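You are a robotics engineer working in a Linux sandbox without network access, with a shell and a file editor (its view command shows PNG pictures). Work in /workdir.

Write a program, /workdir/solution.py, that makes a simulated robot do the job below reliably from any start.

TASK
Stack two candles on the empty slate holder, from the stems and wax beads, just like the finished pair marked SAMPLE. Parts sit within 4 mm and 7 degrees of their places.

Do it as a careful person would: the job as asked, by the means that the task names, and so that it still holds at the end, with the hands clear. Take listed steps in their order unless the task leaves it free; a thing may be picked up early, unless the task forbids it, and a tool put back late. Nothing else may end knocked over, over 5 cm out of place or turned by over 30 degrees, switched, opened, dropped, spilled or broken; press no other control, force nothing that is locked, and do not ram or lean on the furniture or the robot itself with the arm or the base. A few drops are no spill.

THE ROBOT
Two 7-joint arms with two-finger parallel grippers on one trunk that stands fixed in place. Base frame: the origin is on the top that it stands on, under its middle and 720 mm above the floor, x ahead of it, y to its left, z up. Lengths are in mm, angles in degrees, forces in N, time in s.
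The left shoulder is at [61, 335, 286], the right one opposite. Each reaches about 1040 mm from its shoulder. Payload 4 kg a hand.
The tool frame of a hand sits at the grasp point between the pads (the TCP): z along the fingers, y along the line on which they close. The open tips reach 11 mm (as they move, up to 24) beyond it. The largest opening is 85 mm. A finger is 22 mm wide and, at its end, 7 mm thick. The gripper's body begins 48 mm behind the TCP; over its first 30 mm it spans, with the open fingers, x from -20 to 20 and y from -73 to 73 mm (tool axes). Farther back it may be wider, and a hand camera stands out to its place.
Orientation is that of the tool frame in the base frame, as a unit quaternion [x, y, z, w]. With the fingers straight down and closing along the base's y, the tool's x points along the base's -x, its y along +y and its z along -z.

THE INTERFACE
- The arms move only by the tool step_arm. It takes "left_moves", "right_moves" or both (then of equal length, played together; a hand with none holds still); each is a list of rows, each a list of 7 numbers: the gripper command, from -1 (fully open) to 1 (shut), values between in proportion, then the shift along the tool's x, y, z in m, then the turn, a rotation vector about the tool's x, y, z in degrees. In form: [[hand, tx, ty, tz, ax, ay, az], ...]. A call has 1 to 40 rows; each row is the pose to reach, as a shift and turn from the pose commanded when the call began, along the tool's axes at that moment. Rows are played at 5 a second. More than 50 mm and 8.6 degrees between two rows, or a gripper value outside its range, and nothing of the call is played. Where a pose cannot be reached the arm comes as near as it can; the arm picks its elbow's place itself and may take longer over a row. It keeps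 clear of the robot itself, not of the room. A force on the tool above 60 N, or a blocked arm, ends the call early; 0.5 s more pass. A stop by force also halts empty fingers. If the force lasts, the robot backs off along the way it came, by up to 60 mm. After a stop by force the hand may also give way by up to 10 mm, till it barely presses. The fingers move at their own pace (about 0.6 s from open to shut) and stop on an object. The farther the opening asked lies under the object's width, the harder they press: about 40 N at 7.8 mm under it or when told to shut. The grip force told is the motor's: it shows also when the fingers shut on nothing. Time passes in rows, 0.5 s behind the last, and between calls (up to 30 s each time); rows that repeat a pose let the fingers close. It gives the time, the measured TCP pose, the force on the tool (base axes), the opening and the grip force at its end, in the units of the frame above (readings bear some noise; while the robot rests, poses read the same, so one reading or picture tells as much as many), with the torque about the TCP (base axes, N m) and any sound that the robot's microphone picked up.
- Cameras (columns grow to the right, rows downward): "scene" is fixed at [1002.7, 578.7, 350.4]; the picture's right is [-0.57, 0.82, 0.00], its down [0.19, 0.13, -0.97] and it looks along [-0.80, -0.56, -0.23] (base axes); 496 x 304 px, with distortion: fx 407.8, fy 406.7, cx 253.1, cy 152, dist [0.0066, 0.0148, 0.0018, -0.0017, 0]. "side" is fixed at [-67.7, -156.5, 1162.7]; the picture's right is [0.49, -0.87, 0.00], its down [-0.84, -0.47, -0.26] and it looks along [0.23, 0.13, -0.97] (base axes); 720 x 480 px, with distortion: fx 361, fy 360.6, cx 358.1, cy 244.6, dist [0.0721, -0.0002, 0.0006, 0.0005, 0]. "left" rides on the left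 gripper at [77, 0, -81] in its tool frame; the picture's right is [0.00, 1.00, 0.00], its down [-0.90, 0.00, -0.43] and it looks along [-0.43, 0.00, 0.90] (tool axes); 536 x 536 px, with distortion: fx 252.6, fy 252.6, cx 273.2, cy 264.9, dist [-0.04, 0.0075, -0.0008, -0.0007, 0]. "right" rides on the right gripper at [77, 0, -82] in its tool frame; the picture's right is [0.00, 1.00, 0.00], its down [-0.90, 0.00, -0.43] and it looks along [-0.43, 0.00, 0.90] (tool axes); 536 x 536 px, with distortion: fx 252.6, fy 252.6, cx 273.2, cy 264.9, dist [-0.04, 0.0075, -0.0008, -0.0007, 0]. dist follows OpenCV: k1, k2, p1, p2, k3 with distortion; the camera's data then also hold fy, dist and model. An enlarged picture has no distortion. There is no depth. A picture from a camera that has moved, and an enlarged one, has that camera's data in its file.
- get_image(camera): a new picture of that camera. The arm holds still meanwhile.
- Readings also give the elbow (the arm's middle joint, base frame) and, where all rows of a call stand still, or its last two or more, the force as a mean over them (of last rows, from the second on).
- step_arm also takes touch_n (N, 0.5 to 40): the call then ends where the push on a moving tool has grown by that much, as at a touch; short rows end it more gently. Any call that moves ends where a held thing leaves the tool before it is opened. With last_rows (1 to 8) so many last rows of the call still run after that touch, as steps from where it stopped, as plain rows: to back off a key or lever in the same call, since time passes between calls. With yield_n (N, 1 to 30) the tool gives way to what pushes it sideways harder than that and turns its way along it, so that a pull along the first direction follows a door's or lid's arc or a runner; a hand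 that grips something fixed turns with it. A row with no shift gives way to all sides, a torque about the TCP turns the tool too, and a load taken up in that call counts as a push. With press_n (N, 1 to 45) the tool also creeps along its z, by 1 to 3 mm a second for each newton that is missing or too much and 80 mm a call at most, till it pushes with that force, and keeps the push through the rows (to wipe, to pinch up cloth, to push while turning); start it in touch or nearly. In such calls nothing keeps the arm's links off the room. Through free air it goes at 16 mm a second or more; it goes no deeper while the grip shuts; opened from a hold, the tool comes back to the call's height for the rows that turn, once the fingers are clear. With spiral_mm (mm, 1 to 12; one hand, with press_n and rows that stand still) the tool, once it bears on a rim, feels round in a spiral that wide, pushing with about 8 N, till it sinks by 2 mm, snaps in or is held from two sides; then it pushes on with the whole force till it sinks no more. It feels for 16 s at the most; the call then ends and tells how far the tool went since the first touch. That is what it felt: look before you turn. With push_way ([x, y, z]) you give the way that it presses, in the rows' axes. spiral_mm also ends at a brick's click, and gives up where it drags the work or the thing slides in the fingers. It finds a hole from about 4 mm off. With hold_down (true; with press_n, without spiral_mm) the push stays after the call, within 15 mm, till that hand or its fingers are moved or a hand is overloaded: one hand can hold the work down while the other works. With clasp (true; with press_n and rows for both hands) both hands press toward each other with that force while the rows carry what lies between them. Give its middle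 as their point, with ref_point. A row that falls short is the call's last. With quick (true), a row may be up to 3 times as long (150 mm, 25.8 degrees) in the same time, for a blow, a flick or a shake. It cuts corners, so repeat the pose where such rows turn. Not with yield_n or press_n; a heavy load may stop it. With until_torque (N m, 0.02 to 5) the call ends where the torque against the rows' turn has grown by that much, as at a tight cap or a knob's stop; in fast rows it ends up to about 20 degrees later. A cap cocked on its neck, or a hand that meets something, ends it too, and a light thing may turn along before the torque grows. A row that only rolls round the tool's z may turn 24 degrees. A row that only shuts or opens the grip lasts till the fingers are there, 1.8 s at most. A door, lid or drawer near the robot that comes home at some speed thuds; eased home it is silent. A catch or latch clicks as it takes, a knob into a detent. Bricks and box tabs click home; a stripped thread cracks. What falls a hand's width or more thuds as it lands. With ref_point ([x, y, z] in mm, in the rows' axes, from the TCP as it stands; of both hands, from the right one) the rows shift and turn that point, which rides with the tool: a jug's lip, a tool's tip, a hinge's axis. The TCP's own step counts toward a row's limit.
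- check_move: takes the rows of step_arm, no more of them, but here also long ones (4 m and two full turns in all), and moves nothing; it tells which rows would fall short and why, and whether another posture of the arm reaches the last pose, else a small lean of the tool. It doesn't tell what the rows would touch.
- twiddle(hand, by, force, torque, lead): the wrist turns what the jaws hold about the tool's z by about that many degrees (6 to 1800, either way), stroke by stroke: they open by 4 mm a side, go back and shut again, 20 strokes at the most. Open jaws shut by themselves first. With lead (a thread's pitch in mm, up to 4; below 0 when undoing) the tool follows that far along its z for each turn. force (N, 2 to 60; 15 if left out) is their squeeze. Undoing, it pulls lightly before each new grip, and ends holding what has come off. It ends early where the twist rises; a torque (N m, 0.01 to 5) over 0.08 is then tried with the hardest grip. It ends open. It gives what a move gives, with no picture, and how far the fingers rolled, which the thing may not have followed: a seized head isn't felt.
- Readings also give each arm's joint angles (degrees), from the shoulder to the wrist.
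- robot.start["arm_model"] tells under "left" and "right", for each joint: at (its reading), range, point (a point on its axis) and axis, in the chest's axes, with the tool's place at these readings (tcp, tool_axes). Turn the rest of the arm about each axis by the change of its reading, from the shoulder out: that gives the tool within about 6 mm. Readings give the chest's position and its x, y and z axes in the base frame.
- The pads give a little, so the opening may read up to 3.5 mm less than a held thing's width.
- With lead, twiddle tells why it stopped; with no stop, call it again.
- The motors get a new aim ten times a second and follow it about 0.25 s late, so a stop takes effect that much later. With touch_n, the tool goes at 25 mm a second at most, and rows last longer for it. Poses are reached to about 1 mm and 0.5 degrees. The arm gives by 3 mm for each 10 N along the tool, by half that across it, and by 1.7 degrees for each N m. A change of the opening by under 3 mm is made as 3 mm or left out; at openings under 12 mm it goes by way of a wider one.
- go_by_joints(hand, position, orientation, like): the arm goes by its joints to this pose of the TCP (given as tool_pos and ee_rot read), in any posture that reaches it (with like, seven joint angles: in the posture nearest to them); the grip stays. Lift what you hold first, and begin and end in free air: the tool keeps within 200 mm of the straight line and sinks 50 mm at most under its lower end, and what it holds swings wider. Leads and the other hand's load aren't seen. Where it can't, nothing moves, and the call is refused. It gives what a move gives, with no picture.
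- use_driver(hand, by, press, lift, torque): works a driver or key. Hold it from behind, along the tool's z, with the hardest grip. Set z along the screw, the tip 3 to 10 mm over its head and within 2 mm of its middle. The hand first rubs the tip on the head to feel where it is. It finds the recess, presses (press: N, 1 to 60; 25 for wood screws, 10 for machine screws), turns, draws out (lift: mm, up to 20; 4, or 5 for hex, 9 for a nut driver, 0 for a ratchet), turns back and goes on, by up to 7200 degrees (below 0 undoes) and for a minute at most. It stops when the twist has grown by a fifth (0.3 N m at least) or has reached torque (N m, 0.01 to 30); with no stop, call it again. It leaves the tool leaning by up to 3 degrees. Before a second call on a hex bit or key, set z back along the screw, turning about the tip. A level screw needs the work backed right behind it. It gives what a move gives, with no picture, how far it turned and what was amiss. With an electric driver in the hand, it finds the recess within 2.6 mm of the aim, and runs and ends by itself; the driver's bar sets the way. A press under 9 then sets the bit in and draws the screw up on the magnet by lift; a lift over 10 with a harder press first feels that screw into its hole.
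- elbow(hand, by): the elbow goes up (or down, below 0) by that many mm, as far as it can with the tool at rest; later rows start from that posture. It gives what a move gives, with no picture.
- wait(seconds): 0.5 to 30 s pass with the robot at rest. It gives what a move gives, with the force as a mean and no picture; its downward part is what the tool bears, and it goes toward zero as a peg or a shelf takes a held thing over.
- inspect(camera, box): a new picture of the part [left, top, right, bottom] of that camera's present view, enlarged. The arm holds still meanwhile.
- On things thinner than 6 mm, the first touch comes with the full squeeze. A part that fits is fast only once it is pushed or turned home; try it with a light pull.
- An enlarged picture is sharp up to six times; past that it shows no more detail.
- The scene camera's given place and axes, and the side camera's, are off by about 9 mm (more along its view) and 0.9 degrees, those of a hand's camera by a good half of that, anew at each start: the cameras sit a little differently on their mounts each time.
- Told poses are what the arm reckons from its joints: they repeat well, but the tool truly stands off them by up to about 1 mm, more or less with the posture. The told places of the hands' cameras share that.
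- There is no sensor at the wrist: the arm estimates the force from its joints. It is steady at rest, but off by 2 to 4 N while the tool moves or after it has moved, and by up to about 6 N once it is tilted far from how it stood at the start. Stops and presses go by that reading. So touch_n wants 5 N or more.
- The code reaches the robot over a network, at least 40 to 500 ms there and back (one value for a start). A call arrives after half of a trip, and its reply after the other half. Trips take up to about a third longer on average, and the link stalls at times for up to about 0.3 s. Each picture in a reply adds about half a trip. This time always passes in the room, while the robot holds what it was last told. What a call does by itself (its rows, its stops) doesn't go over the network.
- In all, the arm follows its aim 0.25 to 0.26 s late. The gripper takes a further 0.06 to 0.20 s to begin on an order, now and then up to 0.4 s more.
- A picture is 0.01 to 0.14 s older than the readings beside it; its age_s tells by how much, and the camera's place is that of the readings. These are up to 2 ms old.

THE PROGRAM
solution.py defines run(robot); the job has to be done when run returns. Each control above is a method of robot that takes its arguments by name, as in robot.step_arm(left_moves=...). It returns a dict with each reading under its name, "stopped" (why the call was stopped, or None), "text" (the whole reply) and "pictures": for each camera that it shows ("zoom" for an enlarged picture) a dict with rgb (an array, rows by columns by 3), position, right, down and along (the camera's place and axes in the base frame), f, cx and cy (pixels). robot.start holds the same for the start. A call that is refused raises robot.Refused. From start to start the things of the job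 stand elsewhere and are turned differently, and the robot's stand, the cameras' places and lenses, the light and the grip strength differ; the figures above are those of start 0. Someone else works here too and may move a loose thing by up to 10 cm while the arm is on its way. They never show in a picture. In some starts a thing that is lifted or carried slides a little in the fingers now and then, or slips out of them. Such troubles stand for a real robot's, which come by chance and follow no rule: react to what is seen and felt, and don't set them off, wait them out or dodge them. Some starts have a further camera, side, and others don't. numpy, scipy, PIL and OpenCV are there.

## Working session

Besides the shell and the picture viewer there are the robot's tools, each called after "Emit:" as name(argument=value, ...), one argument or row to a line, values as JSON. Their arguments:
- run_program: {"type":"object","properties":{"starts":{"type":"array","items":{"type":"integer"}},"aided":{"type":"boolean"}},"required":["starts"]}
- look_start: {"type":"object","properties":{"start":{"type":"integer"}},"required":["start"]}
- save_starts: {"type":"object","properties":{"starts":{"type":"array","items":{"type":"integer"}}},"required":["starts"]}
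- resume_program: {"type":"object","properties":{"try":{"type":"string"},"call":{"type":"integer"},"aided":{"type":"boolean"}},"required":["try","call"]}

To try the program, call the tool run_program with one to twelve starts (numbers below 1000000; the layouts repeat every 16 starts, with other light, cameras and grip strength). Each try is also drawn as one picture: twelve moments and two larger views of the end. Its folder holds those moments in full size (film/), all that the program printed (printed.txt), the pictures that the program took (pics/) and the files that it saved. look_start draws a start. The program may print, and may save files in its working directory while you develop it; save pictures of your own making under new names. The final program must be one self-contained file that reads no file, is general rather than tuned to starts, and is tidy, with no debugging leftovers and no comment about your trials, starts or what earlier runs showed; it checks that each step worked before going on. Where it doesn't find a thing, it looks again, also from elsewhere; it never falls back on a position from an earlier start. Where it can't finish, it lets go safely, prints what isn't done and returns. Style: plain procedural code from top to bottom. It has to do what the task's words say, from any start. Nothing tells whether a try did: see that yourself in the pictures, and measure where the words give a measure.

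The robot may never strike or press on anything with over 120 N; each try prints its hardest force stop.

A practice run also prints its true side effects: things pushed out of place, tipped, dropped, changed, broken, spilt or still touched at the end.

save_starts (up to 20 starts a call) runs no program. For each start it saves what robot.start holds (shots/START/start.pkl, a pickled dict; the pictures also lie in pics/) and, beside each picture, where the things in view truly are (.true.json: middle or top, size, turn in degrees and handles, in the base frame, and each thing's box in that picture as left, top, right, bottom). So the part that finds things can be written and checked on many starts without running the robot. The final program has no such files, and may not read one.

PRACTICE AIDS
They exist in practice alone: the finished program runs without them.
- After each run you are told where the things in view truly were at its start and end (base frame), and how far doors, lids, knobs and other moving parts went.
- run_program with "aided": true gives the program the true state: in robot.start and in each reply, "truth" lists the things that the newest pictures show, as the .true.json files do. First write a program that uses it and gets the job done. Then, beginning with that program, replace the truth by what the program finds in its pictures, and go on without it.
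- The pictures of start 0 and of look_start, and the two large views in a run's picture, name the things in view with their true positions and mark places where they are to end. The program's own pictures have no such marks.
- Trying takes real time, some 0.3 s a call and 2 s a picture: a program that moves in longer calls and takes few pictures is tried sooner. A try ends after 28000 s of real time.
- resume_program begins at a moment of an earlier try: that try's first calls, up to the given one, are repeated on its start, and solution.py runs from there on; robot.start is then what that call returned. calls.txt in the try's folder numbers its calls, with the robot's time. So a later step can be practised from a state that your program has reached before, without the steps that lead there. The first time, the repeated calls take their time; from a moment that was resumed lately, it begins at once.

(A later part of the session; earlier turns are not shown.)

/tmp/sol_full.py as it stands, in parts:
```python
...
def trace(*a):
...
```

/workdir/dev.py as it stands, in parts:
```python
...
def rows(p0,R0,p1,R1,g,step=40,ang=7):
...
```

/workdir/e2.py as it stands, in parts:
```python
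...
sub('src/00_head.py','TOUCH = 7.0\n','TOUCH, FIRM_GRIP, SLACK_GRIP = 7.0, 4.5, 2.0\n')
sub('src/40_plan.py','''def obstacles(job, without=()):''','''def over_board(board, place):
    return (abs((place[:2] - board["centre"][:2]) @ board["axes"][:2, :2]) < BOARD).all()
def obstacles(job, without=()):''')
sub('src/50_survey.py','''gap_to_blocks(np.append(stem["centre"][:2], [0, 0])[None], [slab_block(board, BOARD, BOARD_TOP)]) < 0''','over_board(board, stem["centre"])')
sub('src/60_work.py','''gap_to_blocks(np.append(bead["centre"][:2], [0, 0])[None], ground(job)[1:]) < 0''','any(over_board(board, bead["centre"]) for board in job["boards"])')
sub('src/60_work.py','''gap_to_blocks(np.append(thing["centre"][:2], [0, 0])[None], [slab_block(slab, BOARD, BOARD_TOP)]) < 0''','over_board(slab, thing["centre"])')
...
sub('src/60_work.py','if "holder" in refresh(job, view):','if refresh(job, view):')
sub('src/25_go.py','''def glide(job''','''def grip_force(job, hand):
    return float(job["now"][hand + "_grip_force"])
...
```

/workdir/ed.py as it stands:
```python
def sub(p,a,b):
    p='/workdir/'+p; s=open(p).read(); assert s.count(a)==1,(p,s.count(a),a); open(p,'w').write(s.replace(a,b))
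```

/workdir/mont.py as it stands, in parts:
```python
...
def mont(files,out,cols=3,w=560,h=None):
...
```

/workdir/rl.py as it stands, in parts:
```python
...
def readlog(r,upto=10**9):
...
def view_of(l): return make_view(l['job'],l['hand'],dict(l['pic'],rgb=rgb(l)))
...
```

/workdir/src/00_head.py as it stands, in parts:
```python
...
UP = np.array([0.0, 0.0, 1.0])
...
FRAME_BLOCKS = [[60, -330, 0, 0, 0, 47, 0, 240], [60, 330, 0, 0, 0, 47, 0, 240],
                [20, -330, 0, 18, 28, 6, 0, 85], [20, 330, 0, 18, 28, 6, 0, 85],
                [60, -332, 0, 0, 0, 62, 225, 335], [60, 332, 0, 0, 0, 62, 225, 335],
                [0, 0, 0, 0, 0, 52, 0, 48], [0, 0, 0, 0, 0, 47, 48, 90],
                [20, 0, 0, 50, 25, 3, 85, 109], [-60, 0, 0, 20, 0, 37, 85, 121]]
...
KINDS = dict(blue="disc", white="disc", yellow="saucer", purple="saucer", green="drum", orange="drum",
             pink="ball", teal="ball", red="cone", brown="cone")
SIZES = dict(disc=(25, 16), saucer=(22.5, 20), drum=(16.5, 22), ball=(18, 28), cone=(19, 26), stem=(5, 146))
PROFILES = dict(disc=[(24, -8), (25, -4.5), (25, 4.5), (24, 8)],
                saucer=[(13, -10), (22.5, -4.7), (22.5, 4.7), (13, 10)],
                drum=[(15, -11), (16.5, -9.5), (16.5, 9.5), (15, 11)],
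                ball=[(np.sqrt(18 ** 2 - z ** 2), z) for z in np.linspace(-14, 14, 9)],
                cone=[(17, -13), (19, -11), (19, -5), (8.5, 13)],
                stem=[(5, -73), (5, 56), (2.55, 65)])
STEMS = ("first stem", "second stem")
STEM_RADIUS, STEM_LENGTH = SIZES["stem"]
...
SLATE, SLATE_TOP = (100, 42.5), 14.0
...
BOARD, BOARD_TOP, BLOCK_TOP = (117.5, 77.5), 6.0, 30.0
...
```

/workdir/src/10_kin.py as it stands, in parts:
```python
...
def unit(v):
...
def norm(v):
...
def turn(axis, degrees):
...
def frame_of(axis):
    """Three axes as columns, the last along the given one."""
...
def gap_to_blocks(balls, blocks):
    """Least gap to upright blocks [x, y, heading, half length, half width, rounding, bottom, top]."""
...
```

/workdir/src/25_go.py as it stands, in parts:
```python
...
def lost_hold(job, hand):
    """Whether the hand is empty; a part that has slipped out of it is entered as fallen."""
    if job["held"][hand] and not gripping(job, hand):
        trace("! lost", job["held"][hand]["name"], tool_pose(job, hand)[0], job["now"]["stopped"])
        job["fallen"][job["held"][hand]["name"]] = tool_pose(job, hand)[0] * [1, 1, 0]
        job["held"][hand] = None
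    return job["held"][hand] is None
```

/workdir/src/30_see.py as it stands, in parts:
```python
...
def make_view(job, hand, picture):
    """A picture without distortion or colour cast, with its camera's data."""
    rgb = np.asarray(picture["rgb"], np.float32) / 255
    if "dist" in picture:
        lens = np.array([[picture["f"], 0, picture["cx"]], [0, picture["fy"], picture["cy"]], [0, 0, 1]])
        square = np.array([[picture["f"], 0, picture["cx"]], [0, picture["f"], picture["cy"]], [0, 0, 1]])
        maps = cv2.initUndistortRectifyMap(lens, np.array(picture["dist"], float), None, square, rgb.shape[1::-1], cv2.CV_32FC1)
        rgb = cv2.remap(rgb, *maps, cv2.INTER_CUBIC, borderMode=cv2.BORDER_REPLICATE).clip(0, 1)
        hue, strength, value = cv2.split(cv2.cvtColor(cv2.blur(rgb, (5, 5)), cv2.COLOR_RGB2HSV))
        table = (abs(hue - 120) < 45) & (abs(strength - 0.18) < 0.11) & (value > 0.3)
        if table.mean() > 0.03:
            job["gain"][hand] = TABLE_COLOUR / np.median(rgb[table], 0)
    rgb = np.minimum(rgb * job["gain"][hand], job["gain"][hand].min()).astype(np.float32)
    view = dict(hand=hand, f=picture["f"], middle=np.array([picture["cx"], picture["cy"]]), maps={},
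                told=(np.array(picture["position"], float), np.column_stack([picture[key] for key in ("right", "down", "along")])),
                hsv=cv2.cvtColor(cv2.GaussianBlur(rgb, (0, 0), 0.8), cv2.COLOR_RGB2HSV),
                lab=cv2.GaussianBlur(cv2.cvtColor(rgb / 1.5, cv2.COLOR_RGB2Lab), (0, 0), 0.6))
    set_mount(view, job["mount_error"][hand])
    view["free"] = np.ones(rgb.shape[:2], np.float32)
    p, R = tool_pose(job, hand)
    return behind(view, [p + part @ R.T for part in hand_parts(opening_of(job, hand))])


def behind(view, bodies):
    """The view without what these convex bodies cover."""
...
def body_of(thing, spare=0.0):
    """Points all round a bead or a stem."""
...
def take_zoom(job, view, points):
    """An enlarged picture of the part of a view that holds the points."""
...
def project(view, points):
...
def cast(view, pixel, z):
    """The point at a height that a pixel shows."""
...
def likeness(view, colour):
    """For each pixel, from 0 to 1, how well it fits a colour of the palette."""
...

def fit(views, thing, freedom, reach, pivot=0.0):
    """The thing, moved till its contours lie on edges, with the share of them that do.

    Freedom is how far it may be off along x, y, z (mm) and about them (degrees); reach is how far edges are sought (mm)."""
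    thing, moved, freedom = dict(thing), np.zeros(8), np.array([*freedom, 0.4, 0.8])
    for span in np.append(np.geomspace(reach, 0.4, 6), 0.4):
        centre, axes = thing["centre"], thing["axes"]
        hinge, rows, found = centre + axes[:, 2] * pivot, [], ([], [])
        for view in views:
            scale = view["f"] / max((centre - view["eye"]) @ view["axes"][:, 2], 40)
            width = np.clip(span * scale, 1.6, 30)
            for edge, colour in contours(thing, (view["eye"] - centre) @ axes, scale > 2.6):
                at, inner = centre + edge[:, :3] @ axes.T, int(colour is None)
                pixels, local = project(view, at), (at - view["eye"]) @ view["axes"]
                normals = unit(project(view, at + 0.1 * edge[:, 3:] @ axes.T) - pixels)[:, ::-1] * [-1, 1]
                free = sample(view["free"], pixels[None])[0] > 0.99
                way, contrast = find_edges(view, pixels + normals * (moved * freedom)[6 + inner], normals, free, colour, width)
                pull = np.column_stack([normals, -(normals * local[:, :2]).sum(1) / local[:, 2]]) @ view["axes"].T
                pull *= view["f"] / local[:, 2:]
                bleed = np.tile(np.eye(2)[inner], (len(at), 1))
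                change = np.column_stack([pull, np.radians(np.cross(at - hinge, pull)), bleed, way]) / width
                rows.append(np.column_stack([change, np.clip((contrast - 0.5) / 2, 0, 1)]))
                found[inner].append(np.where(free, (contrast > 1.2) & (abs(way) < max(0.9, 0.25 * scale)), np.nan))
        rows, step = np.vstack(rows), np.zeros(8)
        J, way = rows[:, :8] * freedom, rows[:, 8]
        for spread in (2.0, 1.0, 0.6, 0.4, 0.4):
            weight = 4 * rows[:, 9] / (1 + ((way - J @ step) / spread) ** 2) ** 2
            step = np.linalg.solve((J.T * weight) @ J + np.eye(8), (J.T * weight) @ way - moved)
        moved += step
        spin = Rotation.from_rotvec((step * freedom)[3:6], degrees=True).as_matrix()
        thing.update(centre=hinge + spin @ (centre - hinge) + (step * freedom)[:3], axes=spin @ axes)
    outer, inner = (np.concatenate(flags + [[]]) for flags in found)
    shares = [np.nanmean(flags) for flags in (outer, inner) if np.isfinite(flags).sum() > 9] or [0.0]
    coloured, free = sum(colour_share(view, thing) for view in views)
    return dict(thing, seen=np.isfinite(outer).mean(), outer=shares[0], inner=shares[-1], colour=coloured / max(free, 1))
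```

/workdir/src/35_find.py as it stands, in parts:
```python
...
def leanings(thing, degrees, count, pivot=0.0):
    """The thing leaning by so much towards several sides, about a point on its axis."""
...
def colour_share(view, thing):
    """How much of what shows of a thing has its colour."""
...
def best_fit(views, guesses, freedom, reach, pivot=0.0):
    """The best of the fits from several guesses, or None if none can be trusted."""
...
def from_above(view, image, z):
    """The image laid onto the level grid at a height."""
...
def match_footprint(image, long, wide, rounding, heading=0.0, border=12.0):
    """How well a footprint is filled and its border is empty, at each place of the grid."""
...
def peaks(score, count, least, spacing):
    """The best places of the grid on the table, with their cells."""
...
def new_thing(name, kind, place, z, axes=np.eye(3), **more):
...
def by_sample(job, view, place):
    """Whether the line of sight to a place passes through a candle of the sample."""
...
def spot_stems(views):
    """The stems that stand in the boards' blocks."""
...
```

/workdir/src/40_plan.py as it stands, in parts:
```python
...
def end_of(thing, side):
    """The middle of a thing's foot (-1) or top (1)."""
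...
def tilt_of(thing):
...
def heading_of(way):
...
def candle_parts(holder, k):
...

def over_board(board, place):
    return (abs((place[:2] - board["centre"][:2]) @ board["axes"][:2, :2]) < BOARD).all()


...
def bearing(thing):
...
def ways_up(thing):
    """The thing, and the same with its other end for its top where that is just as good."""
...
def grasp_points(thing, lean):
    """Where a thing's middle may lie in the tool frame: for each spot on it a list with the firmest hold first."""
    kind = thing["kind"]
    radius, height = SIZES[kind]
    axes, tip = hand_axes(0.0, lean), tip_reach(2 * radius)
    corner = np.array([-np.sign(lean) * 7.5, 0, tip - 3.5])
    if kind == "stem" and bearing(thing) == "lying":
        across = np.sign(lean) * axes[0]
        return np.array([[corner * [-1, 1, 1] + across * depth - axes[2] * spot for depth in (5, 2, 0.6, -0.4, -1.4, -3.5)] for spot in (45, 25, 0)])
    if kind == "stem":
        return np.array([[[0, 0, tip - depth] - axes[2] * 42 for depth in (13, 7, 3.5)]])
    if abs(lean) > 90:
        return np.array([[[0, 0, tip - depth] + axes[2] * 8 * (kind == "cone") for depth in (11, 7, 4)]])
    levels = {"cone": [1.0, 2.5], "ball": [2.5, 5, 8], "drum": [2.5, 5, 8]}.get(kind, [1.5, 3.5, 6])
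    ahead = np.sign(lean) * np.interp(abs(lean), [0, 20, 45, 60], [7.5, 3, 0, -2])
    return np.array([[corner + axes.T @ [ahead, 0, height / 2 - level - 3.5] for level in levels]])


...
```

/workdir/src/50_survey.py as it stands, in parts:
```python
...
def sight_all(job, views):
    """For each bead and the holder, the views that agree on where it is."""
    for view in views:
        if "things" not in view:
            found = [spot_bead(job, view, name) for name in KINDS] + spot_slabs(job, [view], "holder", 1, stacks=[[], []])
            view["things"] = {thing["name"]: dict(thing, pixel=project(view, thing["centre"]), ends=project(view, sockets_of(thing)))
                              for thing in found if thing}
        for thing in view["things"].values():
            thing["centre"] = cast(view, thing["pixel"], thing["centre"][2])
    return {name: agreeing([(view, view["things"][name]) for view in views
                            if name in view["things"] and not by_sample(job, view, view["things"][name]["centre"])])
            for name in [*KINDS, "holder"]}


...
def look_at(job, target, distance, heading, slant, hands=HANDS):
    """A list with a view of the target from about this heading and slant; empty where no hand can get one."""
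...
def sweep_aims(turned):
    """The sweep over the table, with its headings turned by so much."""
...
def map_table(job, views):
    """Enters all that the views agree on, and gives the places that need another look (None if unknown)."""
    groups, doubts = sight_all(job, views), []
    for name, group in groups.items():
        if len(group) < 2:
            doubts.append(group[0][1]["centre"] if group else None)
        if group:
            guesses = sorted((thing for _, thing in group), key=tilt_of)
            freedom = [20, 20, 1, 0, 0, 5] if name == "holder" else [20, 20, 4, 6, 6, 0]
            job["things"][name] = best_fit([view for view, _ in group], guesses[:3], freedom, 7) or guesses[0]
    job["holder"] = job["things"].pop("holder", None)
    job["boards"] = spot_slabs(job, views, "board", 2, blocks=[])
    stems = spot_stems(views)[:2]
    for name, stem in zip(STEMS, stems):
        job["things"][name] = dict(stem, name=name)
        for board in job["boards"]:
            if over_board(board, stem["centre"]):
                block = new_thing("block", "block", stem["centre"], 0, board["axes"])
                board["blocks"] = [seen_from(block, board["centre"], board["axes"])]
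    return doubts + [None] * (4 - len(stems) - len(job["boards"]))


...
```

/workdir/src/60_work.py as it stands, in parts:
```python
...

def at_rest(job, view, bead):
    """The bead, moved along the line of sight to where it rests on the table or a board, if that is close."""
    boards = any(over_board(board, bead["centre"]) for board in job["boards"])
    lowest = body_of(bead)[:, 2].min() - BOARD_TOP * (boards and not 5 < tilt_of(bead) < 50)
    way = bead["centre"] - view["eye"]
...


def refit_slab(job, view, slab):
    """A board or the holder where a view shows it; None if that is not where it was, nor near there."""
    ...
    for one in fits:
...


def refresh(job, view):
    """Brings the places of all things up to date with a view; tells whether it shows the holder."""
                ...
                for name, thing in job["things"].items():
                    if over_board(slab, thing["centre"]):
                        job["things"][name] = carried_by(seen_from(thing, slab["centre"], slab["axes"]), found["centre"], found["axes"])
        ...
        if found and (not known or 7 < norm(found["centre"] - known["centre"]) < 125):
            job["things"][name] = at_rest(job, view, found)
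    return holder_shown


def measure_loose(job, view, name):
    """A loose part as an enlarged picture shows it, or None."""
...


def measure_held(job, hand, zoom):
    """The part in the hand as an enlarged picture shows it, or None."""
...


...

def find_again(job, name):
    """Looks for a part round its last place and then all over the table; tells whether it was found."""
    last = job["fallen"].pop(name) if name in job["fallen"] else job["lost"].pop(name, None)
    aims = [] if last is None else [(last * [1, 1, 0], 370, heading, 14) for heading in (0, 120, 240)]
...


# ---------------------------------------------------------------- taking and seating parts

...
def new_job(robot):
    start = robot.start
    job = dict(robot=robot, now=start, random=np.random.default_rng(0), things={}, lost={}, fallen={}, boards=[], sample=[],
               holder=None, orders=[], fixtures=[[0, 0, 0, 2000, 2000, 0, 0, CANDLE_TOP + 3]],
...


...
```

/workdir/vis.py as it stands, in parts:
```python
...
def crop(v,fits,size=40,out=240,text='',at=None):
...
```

```bash
cd /workdir && cat > e1.py <<'EOF'
from ed import sub
sub('src/40_plan.py','corner * [-1, 1, 1] + across * depth - axes[2] * spot for depth in (5, 2, 0.6, -0.4, -1.4, -3.5)]','corner * [-1, 1, 1] - across * depth - axes[2] * spot for depth in (5, 2.5, 1, 0, -2, -5)]')
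s=open('src/60_work.py').read()
s=s.replace('job["fallen"]','job["lost"]').replace(' lost={}, fallen={},',' lost={}, searches={},')
a=s.index('def measure_loose('); b=s.index('def measure_held(')
s=s[:a]+'''def measure_loose(job, view, thing):
    """A loose part as an enlarged picture shows it, or None."""
    zoom = take_zoom(job, view, body_of(thing, 8))
    if bearing(thing) == "lying":
        return best_fit([view, zoom], [thing], [4, 4, 0.5, 1.5, 1.5, 3], 3)
    if bearing(thing) == "stem":
        return best_fit([view, zoom], [thing], [6, 6, 0.5, 1.5, 1.5, 0], 4, -STEM_LENGTH / 2)
    upright = dict(thing, axes=np.eye(3))
    found = best_fit([zoom], [thing, upright] + leanings(upright, 14, 6), [8, 8, 3, 8, 8, 0], 3)
    return found and at_rest(job, zoom, found)


'''+s[b:]
a=s.index('def find_again('); b=s.index('# ---------------------------------------------------------------- taking')
s=s[:a]+'''def other_things(job):
    return [*job["things"].values(), *candle_parts(job["holder"], 0), *candle_parts(job["holder"], 1)]


def suspects(job, view, name):
    """Wherever the view shows a patch of a part's colour and size: the part as if it lay there."""
    view = behind(view, [body_of(thing, 3) for thing in other_things(job) if thing["kind"] == "stem"])
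    if name in STEMS:
        laid, headings = from_above(view, likeness(view, "cream"), 10), np.arange(0, 180, 4.0)
        scores = np.array([match_footprint(laid, 62, 0, STEM_RADIUS, heading) for heading in headings])
        guesses = [new_thing(name, "stem", place, 10, frame_of(turn(UP, headings[scores[:, row, column].argmax()])[:, 0]), hidden=0)
                   for place, (row, column) in peaks(scores.max(0), 3, 0.3, 70)]
    else:
        score = match_footprint(from_above(view, likeness(view, name), 15), 0, 0, SIZES[KINDS[name]][0], border=14)
        guesses = [new_thing(name, KINDS[name], place, 15) for place, _ in peaks(score, 3, 0.2, 25)]
    return [guess for guess in guesses if not by_sample(job, view, guess["centre"])
            and gap_to_blocks(np.append(guess["centre"], 0)[None], job["fixtures"] + FRAME_BLOCKS) > 0]


def pose_of(first, views, guess):
    """How a part lies that was suspected in a first view, as further views show it; or None."""
    heights, axis = np.arange(5, 62, 4.0), guess["axes"][:, 2]
    if guess["kind"] == "stem":
        feet, tops = ([cast(first, project(first, end_of(guess, side)), z) for z in heights] for side in (-1, 1))
        guesses = [dict(guess, centre=(foot + top) / 2, axes=frame_of(unit(top - foot))) for foot in feet for top in tops]
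    else:
        guesses = [dict(guess, centre=cast(first, project(first, guess["centre"]), z)) for z in heights]
    guess = max(guesses, key=lambda one: sum(colour_share(view, one)[0] for view in views))
    if guess["kind"] == "stem":
        guesses = [dict(guess, axes=guess["axes"] * [1, side, side]) for side in (1, -1)]
        guesses = [dict(one, centre=one["centre"] + one["axes"][:, 2] * shift) for one in guesses for shift in (-4, 4, 12)]
        return max(filter(trusted, [fit(views, one, [6, 6, 4, 4, 4, 4], 5) for one in guesses]), key=grade, default=None)
    guess = dict(guess, centre=fit(views, guess, [10, 10, 6, 0, 0, 0], 8)["centre"])
    slants = [(25, 6), (55, 10), (88, 12)] + [(121, 10), (155, 5), (180, 1)] * (guess["kind"] == "cone")
    found = best_fit(views, sum([leanings(guess, degrees, count) for degrees, count in slants], [guess]), [5, 5, 5, 15, 15, 15], 5)
    return found and min(ways_up(found), key=tilt_of)


def examine(job, first, guess):
    """Looks closely from three sides at a suspected part; gives it as it lies, or None."""
    views = []
    for heading in (0, 120, 240):
        for view in look_at(job, guess["centre"], 260, heading, 28):
            zoom = take_zoom(job, view, body_of(guess, 22))
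            nearer = [thing for thing in other_things(job) if norm(thing["centre"] - view["eye"]) < norm(guess["centre"] - view["eye"])]
            views.append(behind(zoom, [body_of(thing) for thing in nearer]))
    return pose_of(first, views, guess) if len(views) > 1 else None


def find_again(job, name):
    """Looks for a part round its last place and then all over the table; tells whether it was found."""
    failures = job["searches"].get(name, 0)
    aims = [(job["lost"][name] * [1, 1, 0], 370, heading, 14) for heading in (0, 120, 240)] if name in job["lost"] else []
    views, tried = [], []
    for aim in aims + sweep_aims(120 * failures) if failures < 2 else []:
        for view in look_at(job, *aim):
            views.append(view)
            refresh(job, view)
            taken = [thing["centre"] for thing in other_things(job) if thing["kind"] == "stem"]
            found = [dict(stem, name=name) for stem in (spot_stems(views) if name in STEMS else [])
                     if all(norm((stem["centre"] - place)[:2]) > 30 for place in taken)]
            for guess in suspects(job, view, name):
                if not any(found) and all(norm(guess["centre"] - place) > 25 for place in tried) and len(tried) < 6:
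                    tried.append(guess["centre"])
                    found.append(examine(job, view, guess))
                    trace("! examined", guess, found[-1])
            if any(found):
                job["things"][name] = dict(next(filter(None, found)), examined=True)
                job["lost"].pop(name, None)
            if name in job["things"]:
                return True
    job["searches"][name] = failures + 1
    return False


'''+s[b:]
s=s.replace('heights, axis = np.arange(5, 62, 4.0), guess["axes"][:, 2]','heights = np.arange(5, 62, 4.0)')
open('src/60_work.py','w').write(s)
sub('src/25_go.py','job["fallen"]','job["lost"]')
EOF
python e1.py; cat > t4.py <<'EOF'
exec(open('/workdir/rl.py').read().split("if __name__")[0])
import re
ims=[]
for run in sys.argv[1:]:
    L=readlog(run)
    for line in open(f'runs/{run}/printed.txt'):
        m=re.match(r'(.*) from \[.*\] at \[(.*)\] tilt (\d+) yaw (\S+) pic (\d+)',line)
        if not m or int(m[3])<=5: continue
        name,c,tl,i=m[1],np.array(m[2].split(),float),int(m[3]),int(m[5])
        if c[2]<0: continue
        job=L[i]['job']; job['lost']=job['fallen']; first=view_of(L[i]); t0=time.time()
        S=suspects(job,first,name); t1=time.time()
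        zs=[l for l in L[i+1:i+7] if l['name']=='inspect']
        print(run,name,c,tl,m[4],'suspects',[g['centre'].round().tolist() for g in S],len(zs))
        S=[g for g in S if norm(g['centre']-c)<45]
        if not S: continue
        views=[behind(view_of(l),[body_of(t) for t in other_things(job) if t['name'] in KINDS or t['centre'][2]>60 if norm(t['centre']-l['pic']['position'])<norm(c-l['pic']['position'])]) for l in zs]
        t2=time.time(); f=pose_of(first,views,S[0])
        if f: print('     err',(f['centre']-c).round(1),'tilt %.0f head %.0f'%(tilt_of(f),heading_of(f['axes'][:,2])),'/'.join('%.2f'%f[k] for k in ('seen','outer','inner','colour')),'t %.1f %.1f'%(t1-t0,time.time()-t2))
        else: print('     NONE')
        ims+=[crop(v,f or S[0],85 if name in STEMS else 35,260,name) for v in views]
mont(ims,'v/a.png',6,260)
EOF
python t4.py 025_start4 025_start7 025_start8 025_start9
```

```text
025_start4 first stem [ -20. -176.   11.] 90 132.0 suspects [[-25.0, -180.0, 10.0], [28.0, -132.0, 10.0], [-78.0, -228.0, 10.0]] 3
     err [ 0.7  0.  -1.4] tilt 90 head 42 1.00/0.67/0.67/1.00 t 0.5 0.2
025_start4 second stem [372.  54.   9.] 94 -133.0 suspects [[368.0, 58.0, 10.0], [435.0, 425.0, 10.0], [430.0, 25.0, 10.0]] 3
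     err [ 0.4 -0.8 -0.2] tilt 94 head -27 1.00/0.94/0.94/1.00 t 0.5 0.2
025_start4 orange [180. 100.  11.] 180 129.0 suspects [[180.0, 100.0, 15.0], [360.0, 242.0, 15.0], [128.0, -365.0, 15.0]] 3
     NONE
025_start4 white [272. -30.  18.] 32 -74.0 suspects [[275.0, -30.0, 15.0]] 3
     NONE
025_start4 blue [460. 146.  11.] 9 14.0 suspects [[460.0, 145.0, 15.0]] 3
     NONE
025_start7 second stem [201.  43.  11.] 90 97.0 suspects [[208.0, 45.0, 10.0], [138.0, 35.0, 10.0], [278.0, 52.0, 10.0]] 3
     err [-0.5  0.2 -2.2] tilt 90 head -173 1.00/0.64/0.64/1.00 t 0.4 0.2
025_start7 red [-154. -260.   20.] 121 81.0 suspects [[-158.0, -262.0, 15.0], [70.0, -422.0, 15.0], [-30.0, -522.0, 15.0]] 3
     NONE
025_start7 pink [-136. -271.   20.] 180 23.0 suspects [[-138.0, -272.0, 15.0]] 3
     err [ 0.2 -0.2 -1.9] tilt 0 head 78 0.90/0.78/0.79/0.92 t 0.0 1.7
025_start7 blue [344. 189.  11.] 10 83.0 suspects [[342.0, 188.0, 15.0]] 3
     NONE
025_start8 first stem [307. 229.  11.] 90 49.0 suspects [[310.0, 228.0, 10.0], [455.0, 405.0, 10.0], [362.0, 180.0, 10.0]] 3
     err [-0.9  0.5 -2.7] tilt 90 head 139 1.00/0.66/0.66/0.98 t 0.5 0.2
025_start8 second stem [-152. -257.   21.] 106 -155.0 suspects [] 3
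025_start9 first stem [283.  41.  11.] 90 -46.0 suspects [[288.0, 45.0, 10.0], [545.0, 500.0, 10.0], [430.0, 435.0, 10.0]] 3
     err [-0.4 -0.4 -1.9] tilt 90 head -137 0.94/0.58/0.58/1.00 t 0.4 0.2
025_start9 second stem [-112. -361.    5.] 90 -81.0 suspects [[292.0, 50.0, 10.0], [-95.0, -355.0, 10.0], [342.0, 100.0, 10.0]] 3
     err [-1.2 -0.2 -1.9] tilt 90 head -171 0.94/0.62/0.62/1.00 t 0.4 0.2
025_start9 teal [ -99. -136.   18.] 90 43.0 suspects [[-100.0, -135.0, 15.0]] 3
     NONE
025_start9 orange [218.  48.  15.] 19 -178.0 suspects [[218.0, 50.0, 15.0], [338.0, 202.0, 15.0], [125.0, -368.0, 15.0]] 3
     NONE
```

View /workdir/v/a.png

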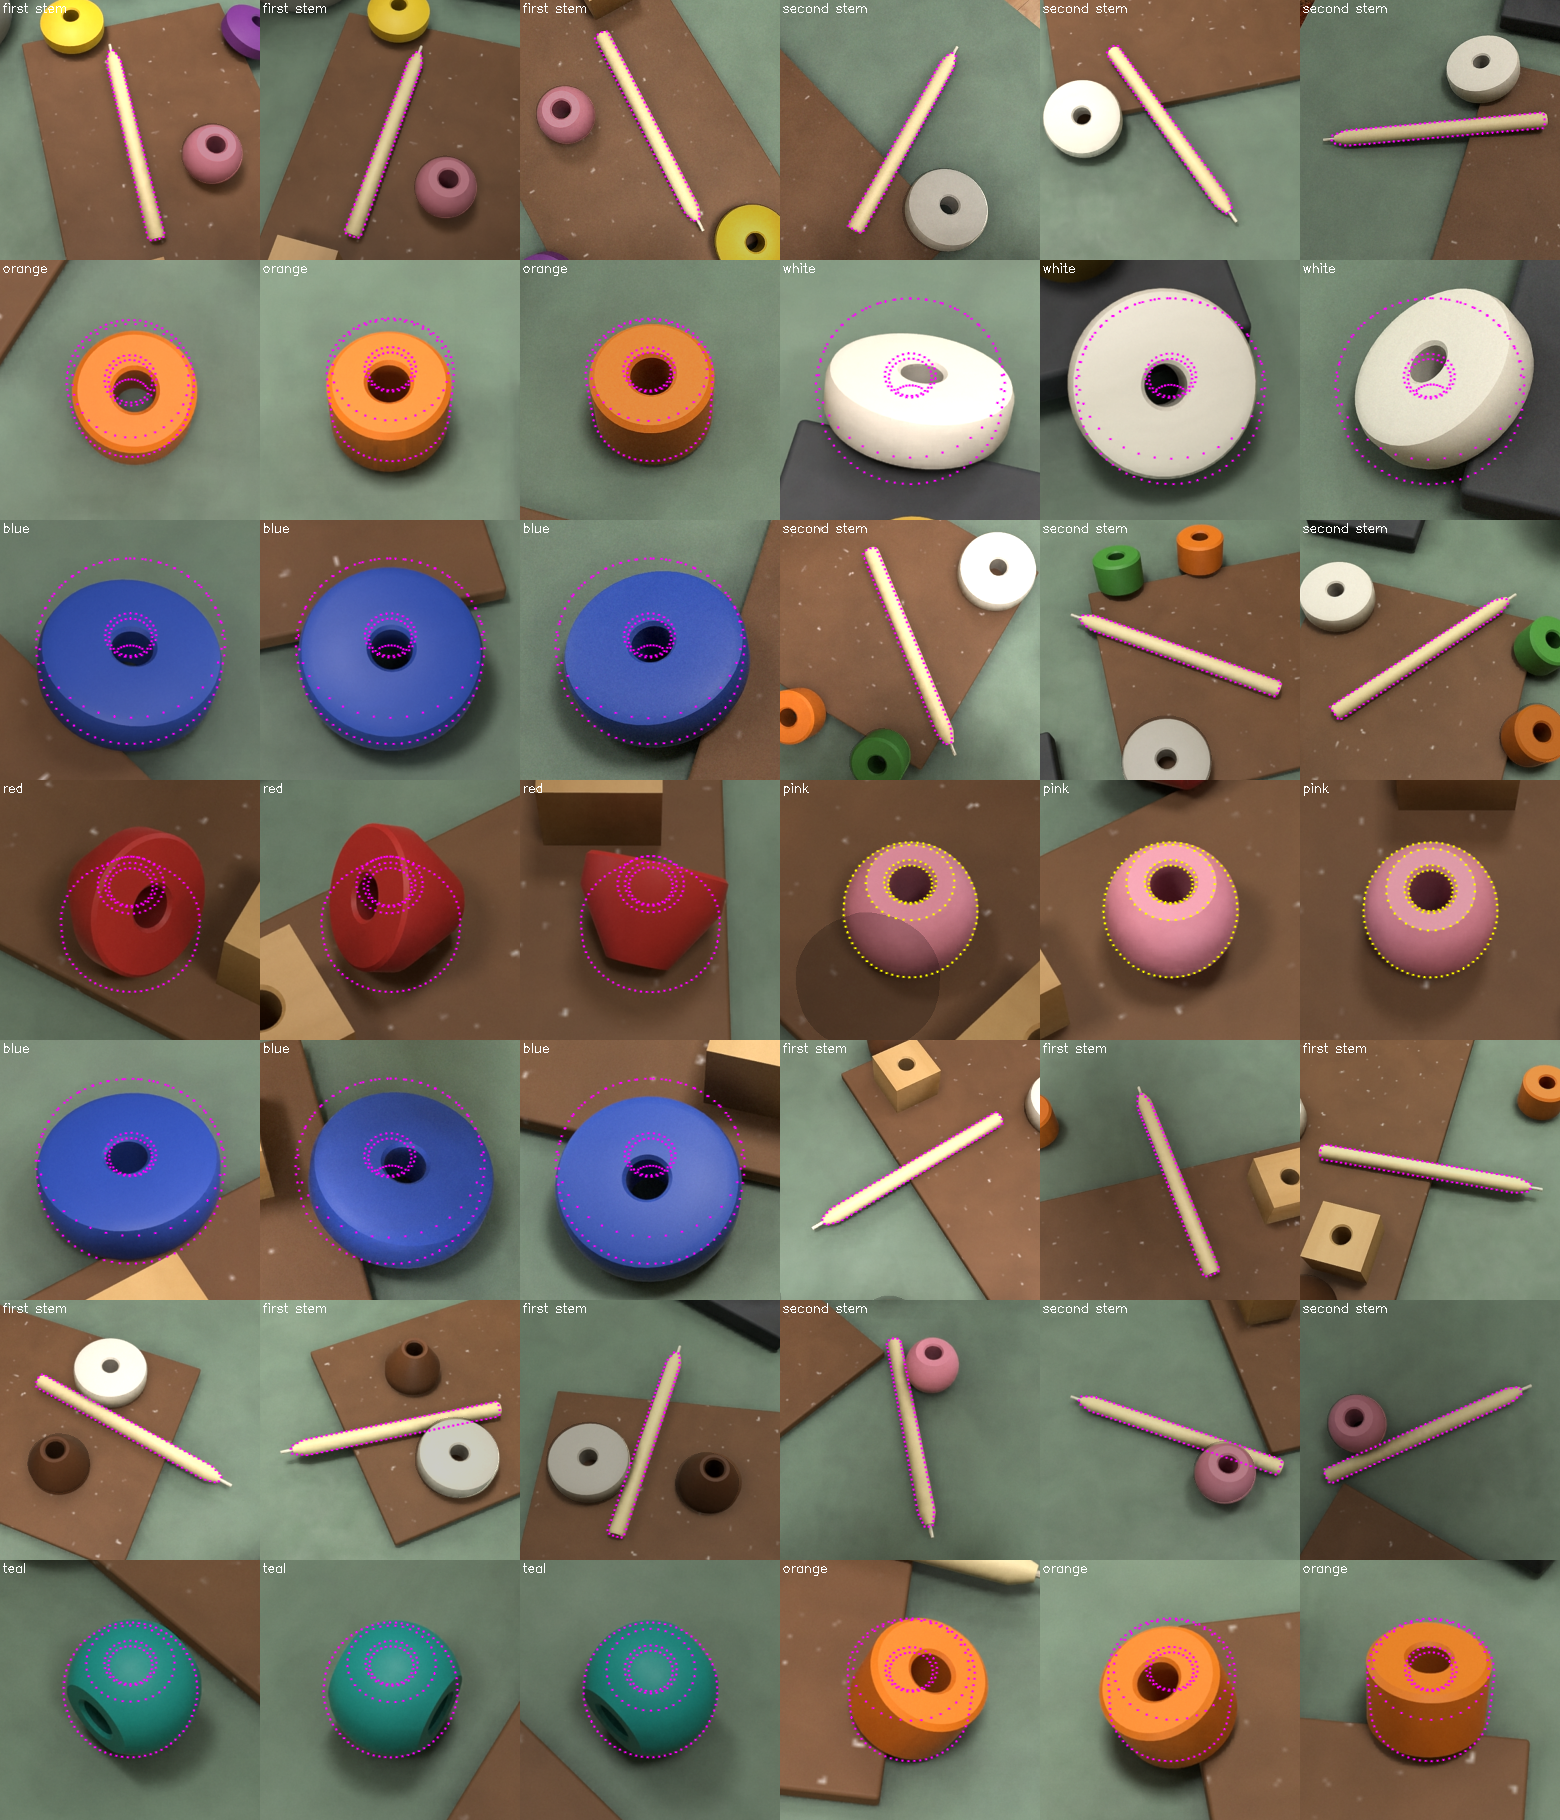

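```bash
cd /workdir && cat > e1.py <<'EOF'
from ed import sub
sub('src/30_see.py','''def fit(views, thing, freedom, reach, pivot=0.0):
    """The thing, moved till its contours lie on edges, with the share of them that do.

    Freedom is how far it may be off along x, y, z (mm) and about them (degrees); reach is how far edges are sought (mm)."""
    thing, moved, freedom = dict(thing), np.zeros(8), np.array([*freedom, 0.4, 0.8])
''','''def fit(views, thing, freedom, reach, pivot=0.0):
    """The thing, moved till its contours lie on edges, with the share of them that do.

    Freedom is how far it may be off along x, y, z (mm) and about them (degrees); reach is how far edges are sought (mm).
    The fit also allows for edges that bleed, and for views that are off by their slack (mm)."""
    freedom = np.array([*freedom, 0.4, 0.8, *np.repeat([view["slack"] for view in views], 2)])
    thing, moved = dict(thing), np.zeros(len(freedom))
''')
sub('src/30_see.py','''        for view in views:
            scale = view["f"] / max((centre - view["eye"]) @ view["axes"][:, 2], 40)
            width = np.clip(span * scale, 1.6, 30)
''','''        for k, view in enumerate(views):
            scale = view["f"] / max((centre - view["eye"]) @ view["axes"][:, 2], 40)
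            width, slip = np.clip(span * scale, 1.6, 30), scale * np.eye(2 * len(views))[2 * k:2 * k + 2]
            view = dict(view, middle=view["middle"] + slip @ (moved * freedom)[8:])
''')
sub('src/30_see.py','bleed, way]) / width','bleed, normals @ slip, way]) / width')
sub('src/30_see.py','''        rows, step = np.vstack(rows), np.zeros(8)
        J, way = rows[:, :8] * freedom, rows[:, 8]
''','''        rows, step = np.vstack(rows), 0 * moved
        J, way = rows[:, :-2] * freedom, rows[:, -2]
''')
sub('src/30_see.py','4 * rows[:, 9] /','4 * rows[:, -1] /')
sub('src/30_see.py','@ J + np.eye(8),','@ J + np.eye(len(step)),')
sub('src/30_see.py','picture["cy"]]), maps={},','picture["cy"]]), slack=0.0, maps={},')
s=open('src/60_work.py').read()
a=s.index('def at_rest('); b=s.index('def refit_slab(')
s=s[:a]+'''def at_rest(job, thing, way):
    """The thing, moved along a way to where it rests on the table, a board or the slate, if that is close."""
    points = body_of(thing)
    floors = [BOARD_TOP * over(board, BOARD, points, 2) for board in job["boards"]] + [SLATE_TOP * over(job["holder"], SLATE, points, 2)]
    gap = (points[:, 2] - np.max(floors, 0)).min()
    return dict(thing, centre=thing["centre"] - way * gap / way[2]) if abs(gap) < 4 else thing


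'''+s[b:]
s=s.replace('at_rest(job, view, found)','at_rest(job, found, found["centre"] - view["eye"])').replace('at_rest(job, zoom, found)','at_rest(job, found, found["centre"] - view["eye"])')
s=s.replace('over_board(slab, thing["centre"])','over(slab, BOARD, thing["centre"])')
s=s.replace('views.append(behind(zoom, [body_of(thing) for thing in nearer]))','views.append(behind(dict(zoom, slack=1.0), [body_of(thing) for thing in nearer]))')
s=s.replace('''    return pose_of(first, views, guess) if len(views) > 1 else None
''','''    found = len(views) > 1 and pose_of(first, views, guess)
    return at_rest(job, found, UP) if found else None
''').replace('3, 0.3, 70)','3, 0.3, 110)')
open('src/60_work.py','w').write(s)
sub('src/40_plan.py','''def over_board(board, place):
    return (abs((place[:2] - board["centre"][:2]) @ board["axes"][:2, :2]) < BOARD).all()''','''def over(slab, half, places, margin=0.0):
    return (abs((places[..., :2] - slab["centre"][:2]) @ slab["axes"][:2, :2]) + margin < half).all(-1)''')
sub('src/50_survey.py','over_board(board, stem["centre"])','over(board, BOARD, stem["centre"])')
EOF
python e1.py; sed -i 's/views=\[behind(view_of(l),/views=[behind(dict(view_of(l),slack=1.0),/' t4.py; python t4.py 025_start4 025_start7 025_start8 025_start9 | grep -v suspects; python rl.py 025_start8 25 26 27 28
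```

```text
     err [ 0.2 -0.5 -1. ] tilt 90 head 42 1.00/0.96/0.96/1.00 t 0.5 0.2
     err [ 0.1 -0.7 -0.1] tilt 94 head -27 1.00/0.98/0.98/1.00 t 0.4 0.2
     err [-0.7 -0.  -1. ] tilt 0 head -148 1.00/1.00/0.95/0.84 t 0.0 0.2
     err [-0.5 -1.  -3. ] tilt 35 head -46 1.00/0.71/0.70/0.97 t 0.0 2.0
     NONE
     err [-0.4  0.  -0.3] tilt 90 head -173 1.00/0.96/0.96/1.00 t 0.5 0.2
     err [-0.4 -0.9  0.9] tilt 122 head 31 1.00/0.78/0.57/1.00 t 0.0 3.0
     err [ 0.2 -0.1 -1.5] tilt 0 head 86 0.90/1.00/0.95/0.93 t 0.0 0.2
     NONE
     err [-1.   0.2 -2.2] tilt 90 head 139 1.00/0.97/0.97/0.98 t 0.5 0.2
     err [-0.4  0.1 -1.9] tilt 90 head -137 0.95/0.94/0.94/1.00 t 0.4 0.2
     err [-0.8 -0.5 -1.1] tilt 90 head -171 0.94/0.96/0.96/1.00 t 0.4 0.2
     err [-0.6  0.6 -1. ] tilt 90 head 134 1.00/1.00/1.00/0.97 t 0.0 1.3
     err [ 0.2  0.3 -0.5] tilt 19 head -126 1.00/0.99/0.87/0.87 t 0.0 0.2
```

View /workdir/v/a.png

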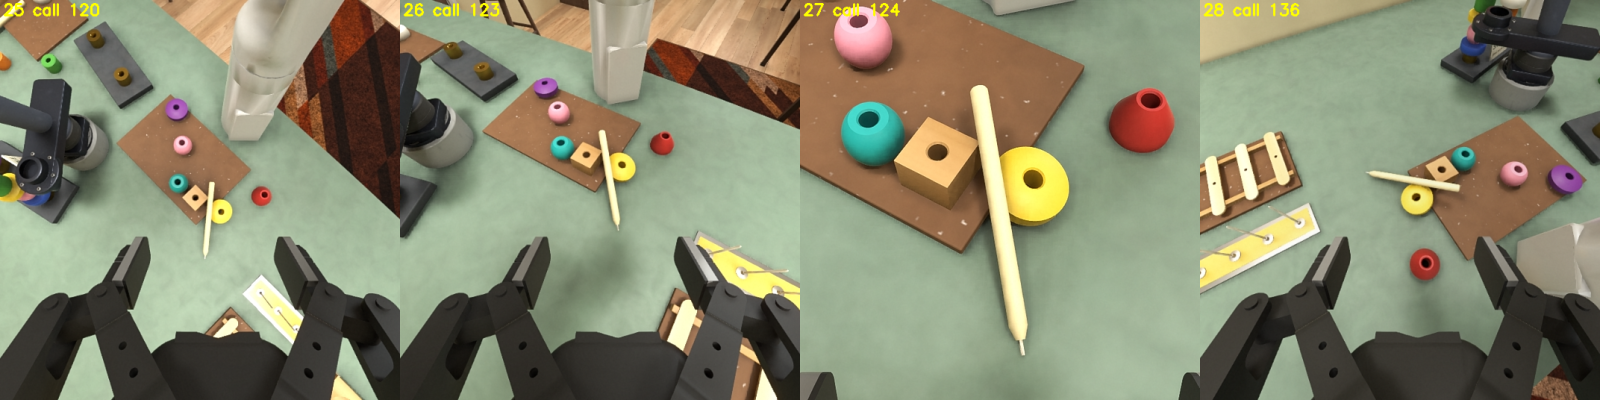

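```bash
cd /workdir && cat > t5.py <<'EOF'
exec(open('/workdir/rl.py').read().split("if __name__")[0])
L=readlog('025_start8',26); v=view_of(L[25]); job=L[25]['job']
lk=likeness(v,'cream'); laid=from_above(v,lk,10); H=np.arange(0,180,4.)
sc=np.array([match_footprint(laid,62,0,5,h) for h in H]).max(0)
print([(p,sc[c]) for p,c in peaks(sc,4,0.1,110)])
px=project(v,np.array([-152,-257,21.]))
x,y=px.astype(int); print(v['hsv'][y+20,x-8:x+8].round(2).tolist())
ims=[(lk*255).astype(np.uint8)[...,None].repeat(3,2)]
for run,i in (('025_start4',58),('025_start7',64)):
    L=readlog(run,i+7); first=view_of(L[i]); job=L[i]['job']; g=suspects(job,first,'blue')[0]
    views=[dict(view_of(l),slack=1.0) for l in L[i+1:i+7] if l['name']=='inspect']
    G=[dict(g,centre=cast(first,project(first,g['centre']),z)) for z in np.arange(5,62,4.)]
    print([round(sum(colour_share(v,one)[0] for v in views)) for one in G])
    g=max(G,key=lambda one: sum(colour_share(v,one)[0] for v in views))
    f=fit(views,g,[10,10,6,0,0,0],8); print(g['centre'],f['centre'])
    f=fit(views,dict(g,centre=f['centre']),[5,5,5,15,15,15],5); print(f)
    ims+=[crop(v,f,35,400) for v in views]
mont(ims,'v/a.png',4,400)
EOF
python t5.py
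```

```text
[(array([-140. , -257.5]), np.float32(0.27517673)), (array([ 230., -255.]), np.float32(0.26876038)), (array([ 310. , -177.5]), np.float32(0.21091053)), (array([357.5, 182.5]), np.float32(0.18755126))]
[[101.69000244140625, 0.15000000596046448, 0.5600000023841858], [93.41999816894531, 0.1599999964237213, 0.5400000214576721], [78.31999969482422, 0.20000000298023224, 0.5099999904632568], [64.58000183105469, 0.2199999988079071, 0.5699999928474426], [59.0099983215332, 0.20000000298023224, 0.7300000190734863], [59.150001525878906, 0.17000000178813934, 0.8100000023841858], [59.88999938964844, 0.12999999523162842, 0.8199999928474426], [60.0, 0.10999999940395355, 0.8199999928474426], [60.029998779296875, 0.10999999940395355, 0.8199999928474426], [60.5099983215332, 0.12999999523162842, 0.8100000023841858], [63.79999923706055, 0.1599999964237213, 0.7400000095367432], [72.94999694824219, 0.1899999976158142, 0.5899999737739563], [85.98999786376953, 0.18000000715255737, 0.5299999713897705], [96.45999908447266, 0.1599999964237213, 0.5299999713897705], [100.44000244140625, 0.15000000596046448, 0.5400000214576721], [101.66999816894531, 0.15000000596046448, 0.550000011920929]]
[385, 420, 421, 401, 361, 321, 265, 239, 206, 181, 160, 131, 107, 86, 69]
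[461.02 145.58  13.  ] [459.69 144.67   9.71]
{'name': 'blue', 'kind': 'disc', 'centre': array([458.98, 145.44,   9.47]), 'axes': array([[ 0.99,  0.02,  0.13],
       [ 0.  ,  0.99, -0.13],
       [-0.13,  0.13,  0.98]]), 'seen': np.float64(1.0), 'outer': np.float64(0.5416666666666666), 'inner': np.float64(0.6482758620689655), 'colour': np.float32(1.0)}
[415, 432, 432, 390, 356, 303, 275, 227, 205, 184, 156, 133, 109, 99, 77]
[346.15 189.23   9.  ] [345.25 189.92  10.  ]
{'name': 'blue', 'kind': 'disc', 'centre': array([344.74, 189.38,   9.87]), 'axes': array([[ 0.99, -0.01,  0.13],
       [-0.01,  0.99,  0.15],
       [-0.13, -0.15,  0.98]]), 'seen': np.float64(1.0), 'outer': np.float64(0.5879629629629629), 'inner': np.float64(0.643598615916955), 'colour': np.float32(1.0)}
```

View /workdir/v/a.png

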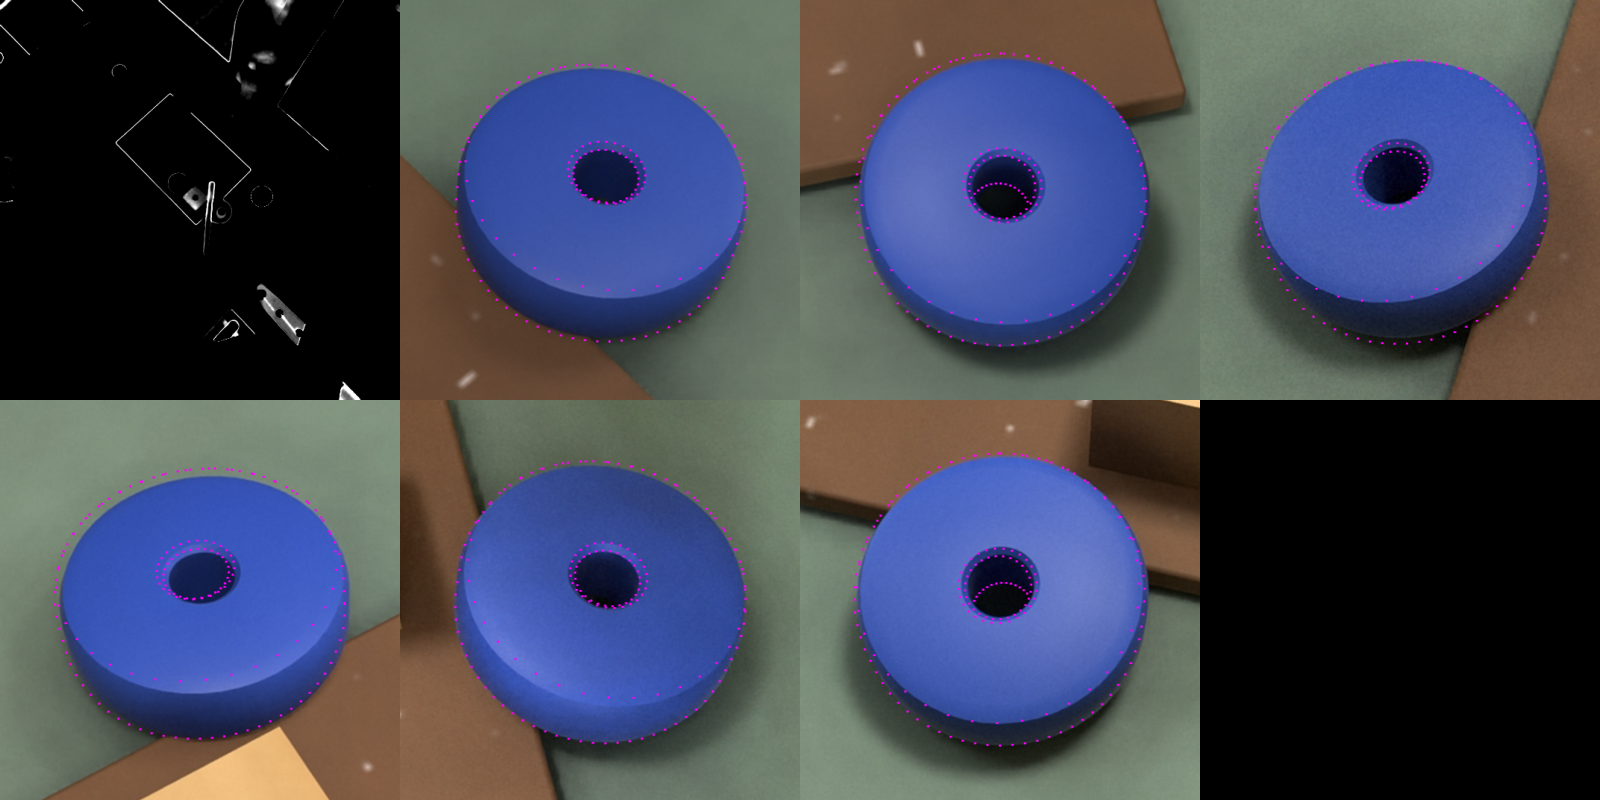

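```bash
cd /workdir && cat > t5.py <<'EOF'
exec(open('/workdir/rl.py').read().split("if __name__")[0])
C=[]
for run,i,n in (('025_start4',58,'blue'),('025_start7',64,'blue'),('025_start4',49,'white')):
    L=readlog(run,i+7); first=view_of(L[i]); job=L[i]['job']; g=suspects(job,first,n)[0]
    views=[dict(view_of(l),slack=1.0) for l in L[i+1:i+7] if l['name']=='inspect']
    f=pose_of(first,views,g) or fit(views,dict(g,centre=g['centre']*[1,1,.7]),[5,5,5,15,15,15],5)
    C.append((views,f))
for r1,z1,r2,z2 in [(24,8,25,4.5),(24,7,25,4.5),(24,6.5,25,4.5),(24,6,25,3),(23.5,7,25,3),(24.5,6.5,25,2),(24,7,25,2),(23,8,25,2),(24,8,25,0.5),(25,6,25,5),(25,6.5,25,5),(25,7,25,5)]:
    PROFILES['disc']=[(r1,-z1),(r2,-z2),(r2,z2),(r1,z1)]
    F=[fit(v,f,[5,5,5,15,15,15],3) for v,f in C]
    print(r1,z1,r2,z2,['%.2f/%.2f t%.1f'%(f['outer'],f['inner'],tilt_of(f)) for f in F])
ims=[crop(C[1][0][0],[],32,700,at=C[1][1]['centre']),crop(C[2][0][0],[],32,700,at=C[2][1]['centre'])]
mont(ims,'v/a.png',2,700)
EOF
python t5.py
```

```text
24 8 25 4.5 ['0.55/0.65 t10.9', '0.57/0.60 t11.6', '0.72/0.69 t34.7']
24 7 25 4.5 ['0.98/0.38 t9.3', '0.94/0.45 t11.0', '0.95/0.55 t32.3']
24 6.5 25 4.5 ['0.97/0.45 t8.8', '0.97/0.45 t9.4', '0.96/0.63 t31.2']
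24 6 25 3 ['0.85/0.46 t9.2', '0.91/0.47 t8.1', '0.96/0.52 t30.2']
23.5 7 25 3 ['0.83/0.48 t9.7', '0.83/0.48 t10.2', '0.78/0.65 t33.6']
24.5 6.5 25 2 ['0.76/0.56 t9.1', '0.73/0.59 t9.7', '0.84/0.52 t31.6']
24 7 25 2 ['0.83/0.41 t11.3', '0.77/0.51 t11.0', '0.82/0.46 t32.7']
23 8 25 2 ['0.78/0.71 t10.3', '0.77/0.70 t10.9', '0.80/0.66 t33.7']
24 8 25 0.5 ['0.44/0.63 t11.6', '0.44/0.58 t11.6', '0.70/0.69 t35.0']
25 6 25 5 ['0.70/0.52 t10.2', '0.63/0.47 t10.7', '0.75/0.37 t30.9']
25 6.5 25 5 ['0.79/0.59 t9.8', '0.78/0.64 t10.0', '0.80/0.54 t31.8']
25 7 25 5 ['0.66/0.63 t9.4', '0.66/0.63 t10.0', '0.70/0.51 t32.3']
```

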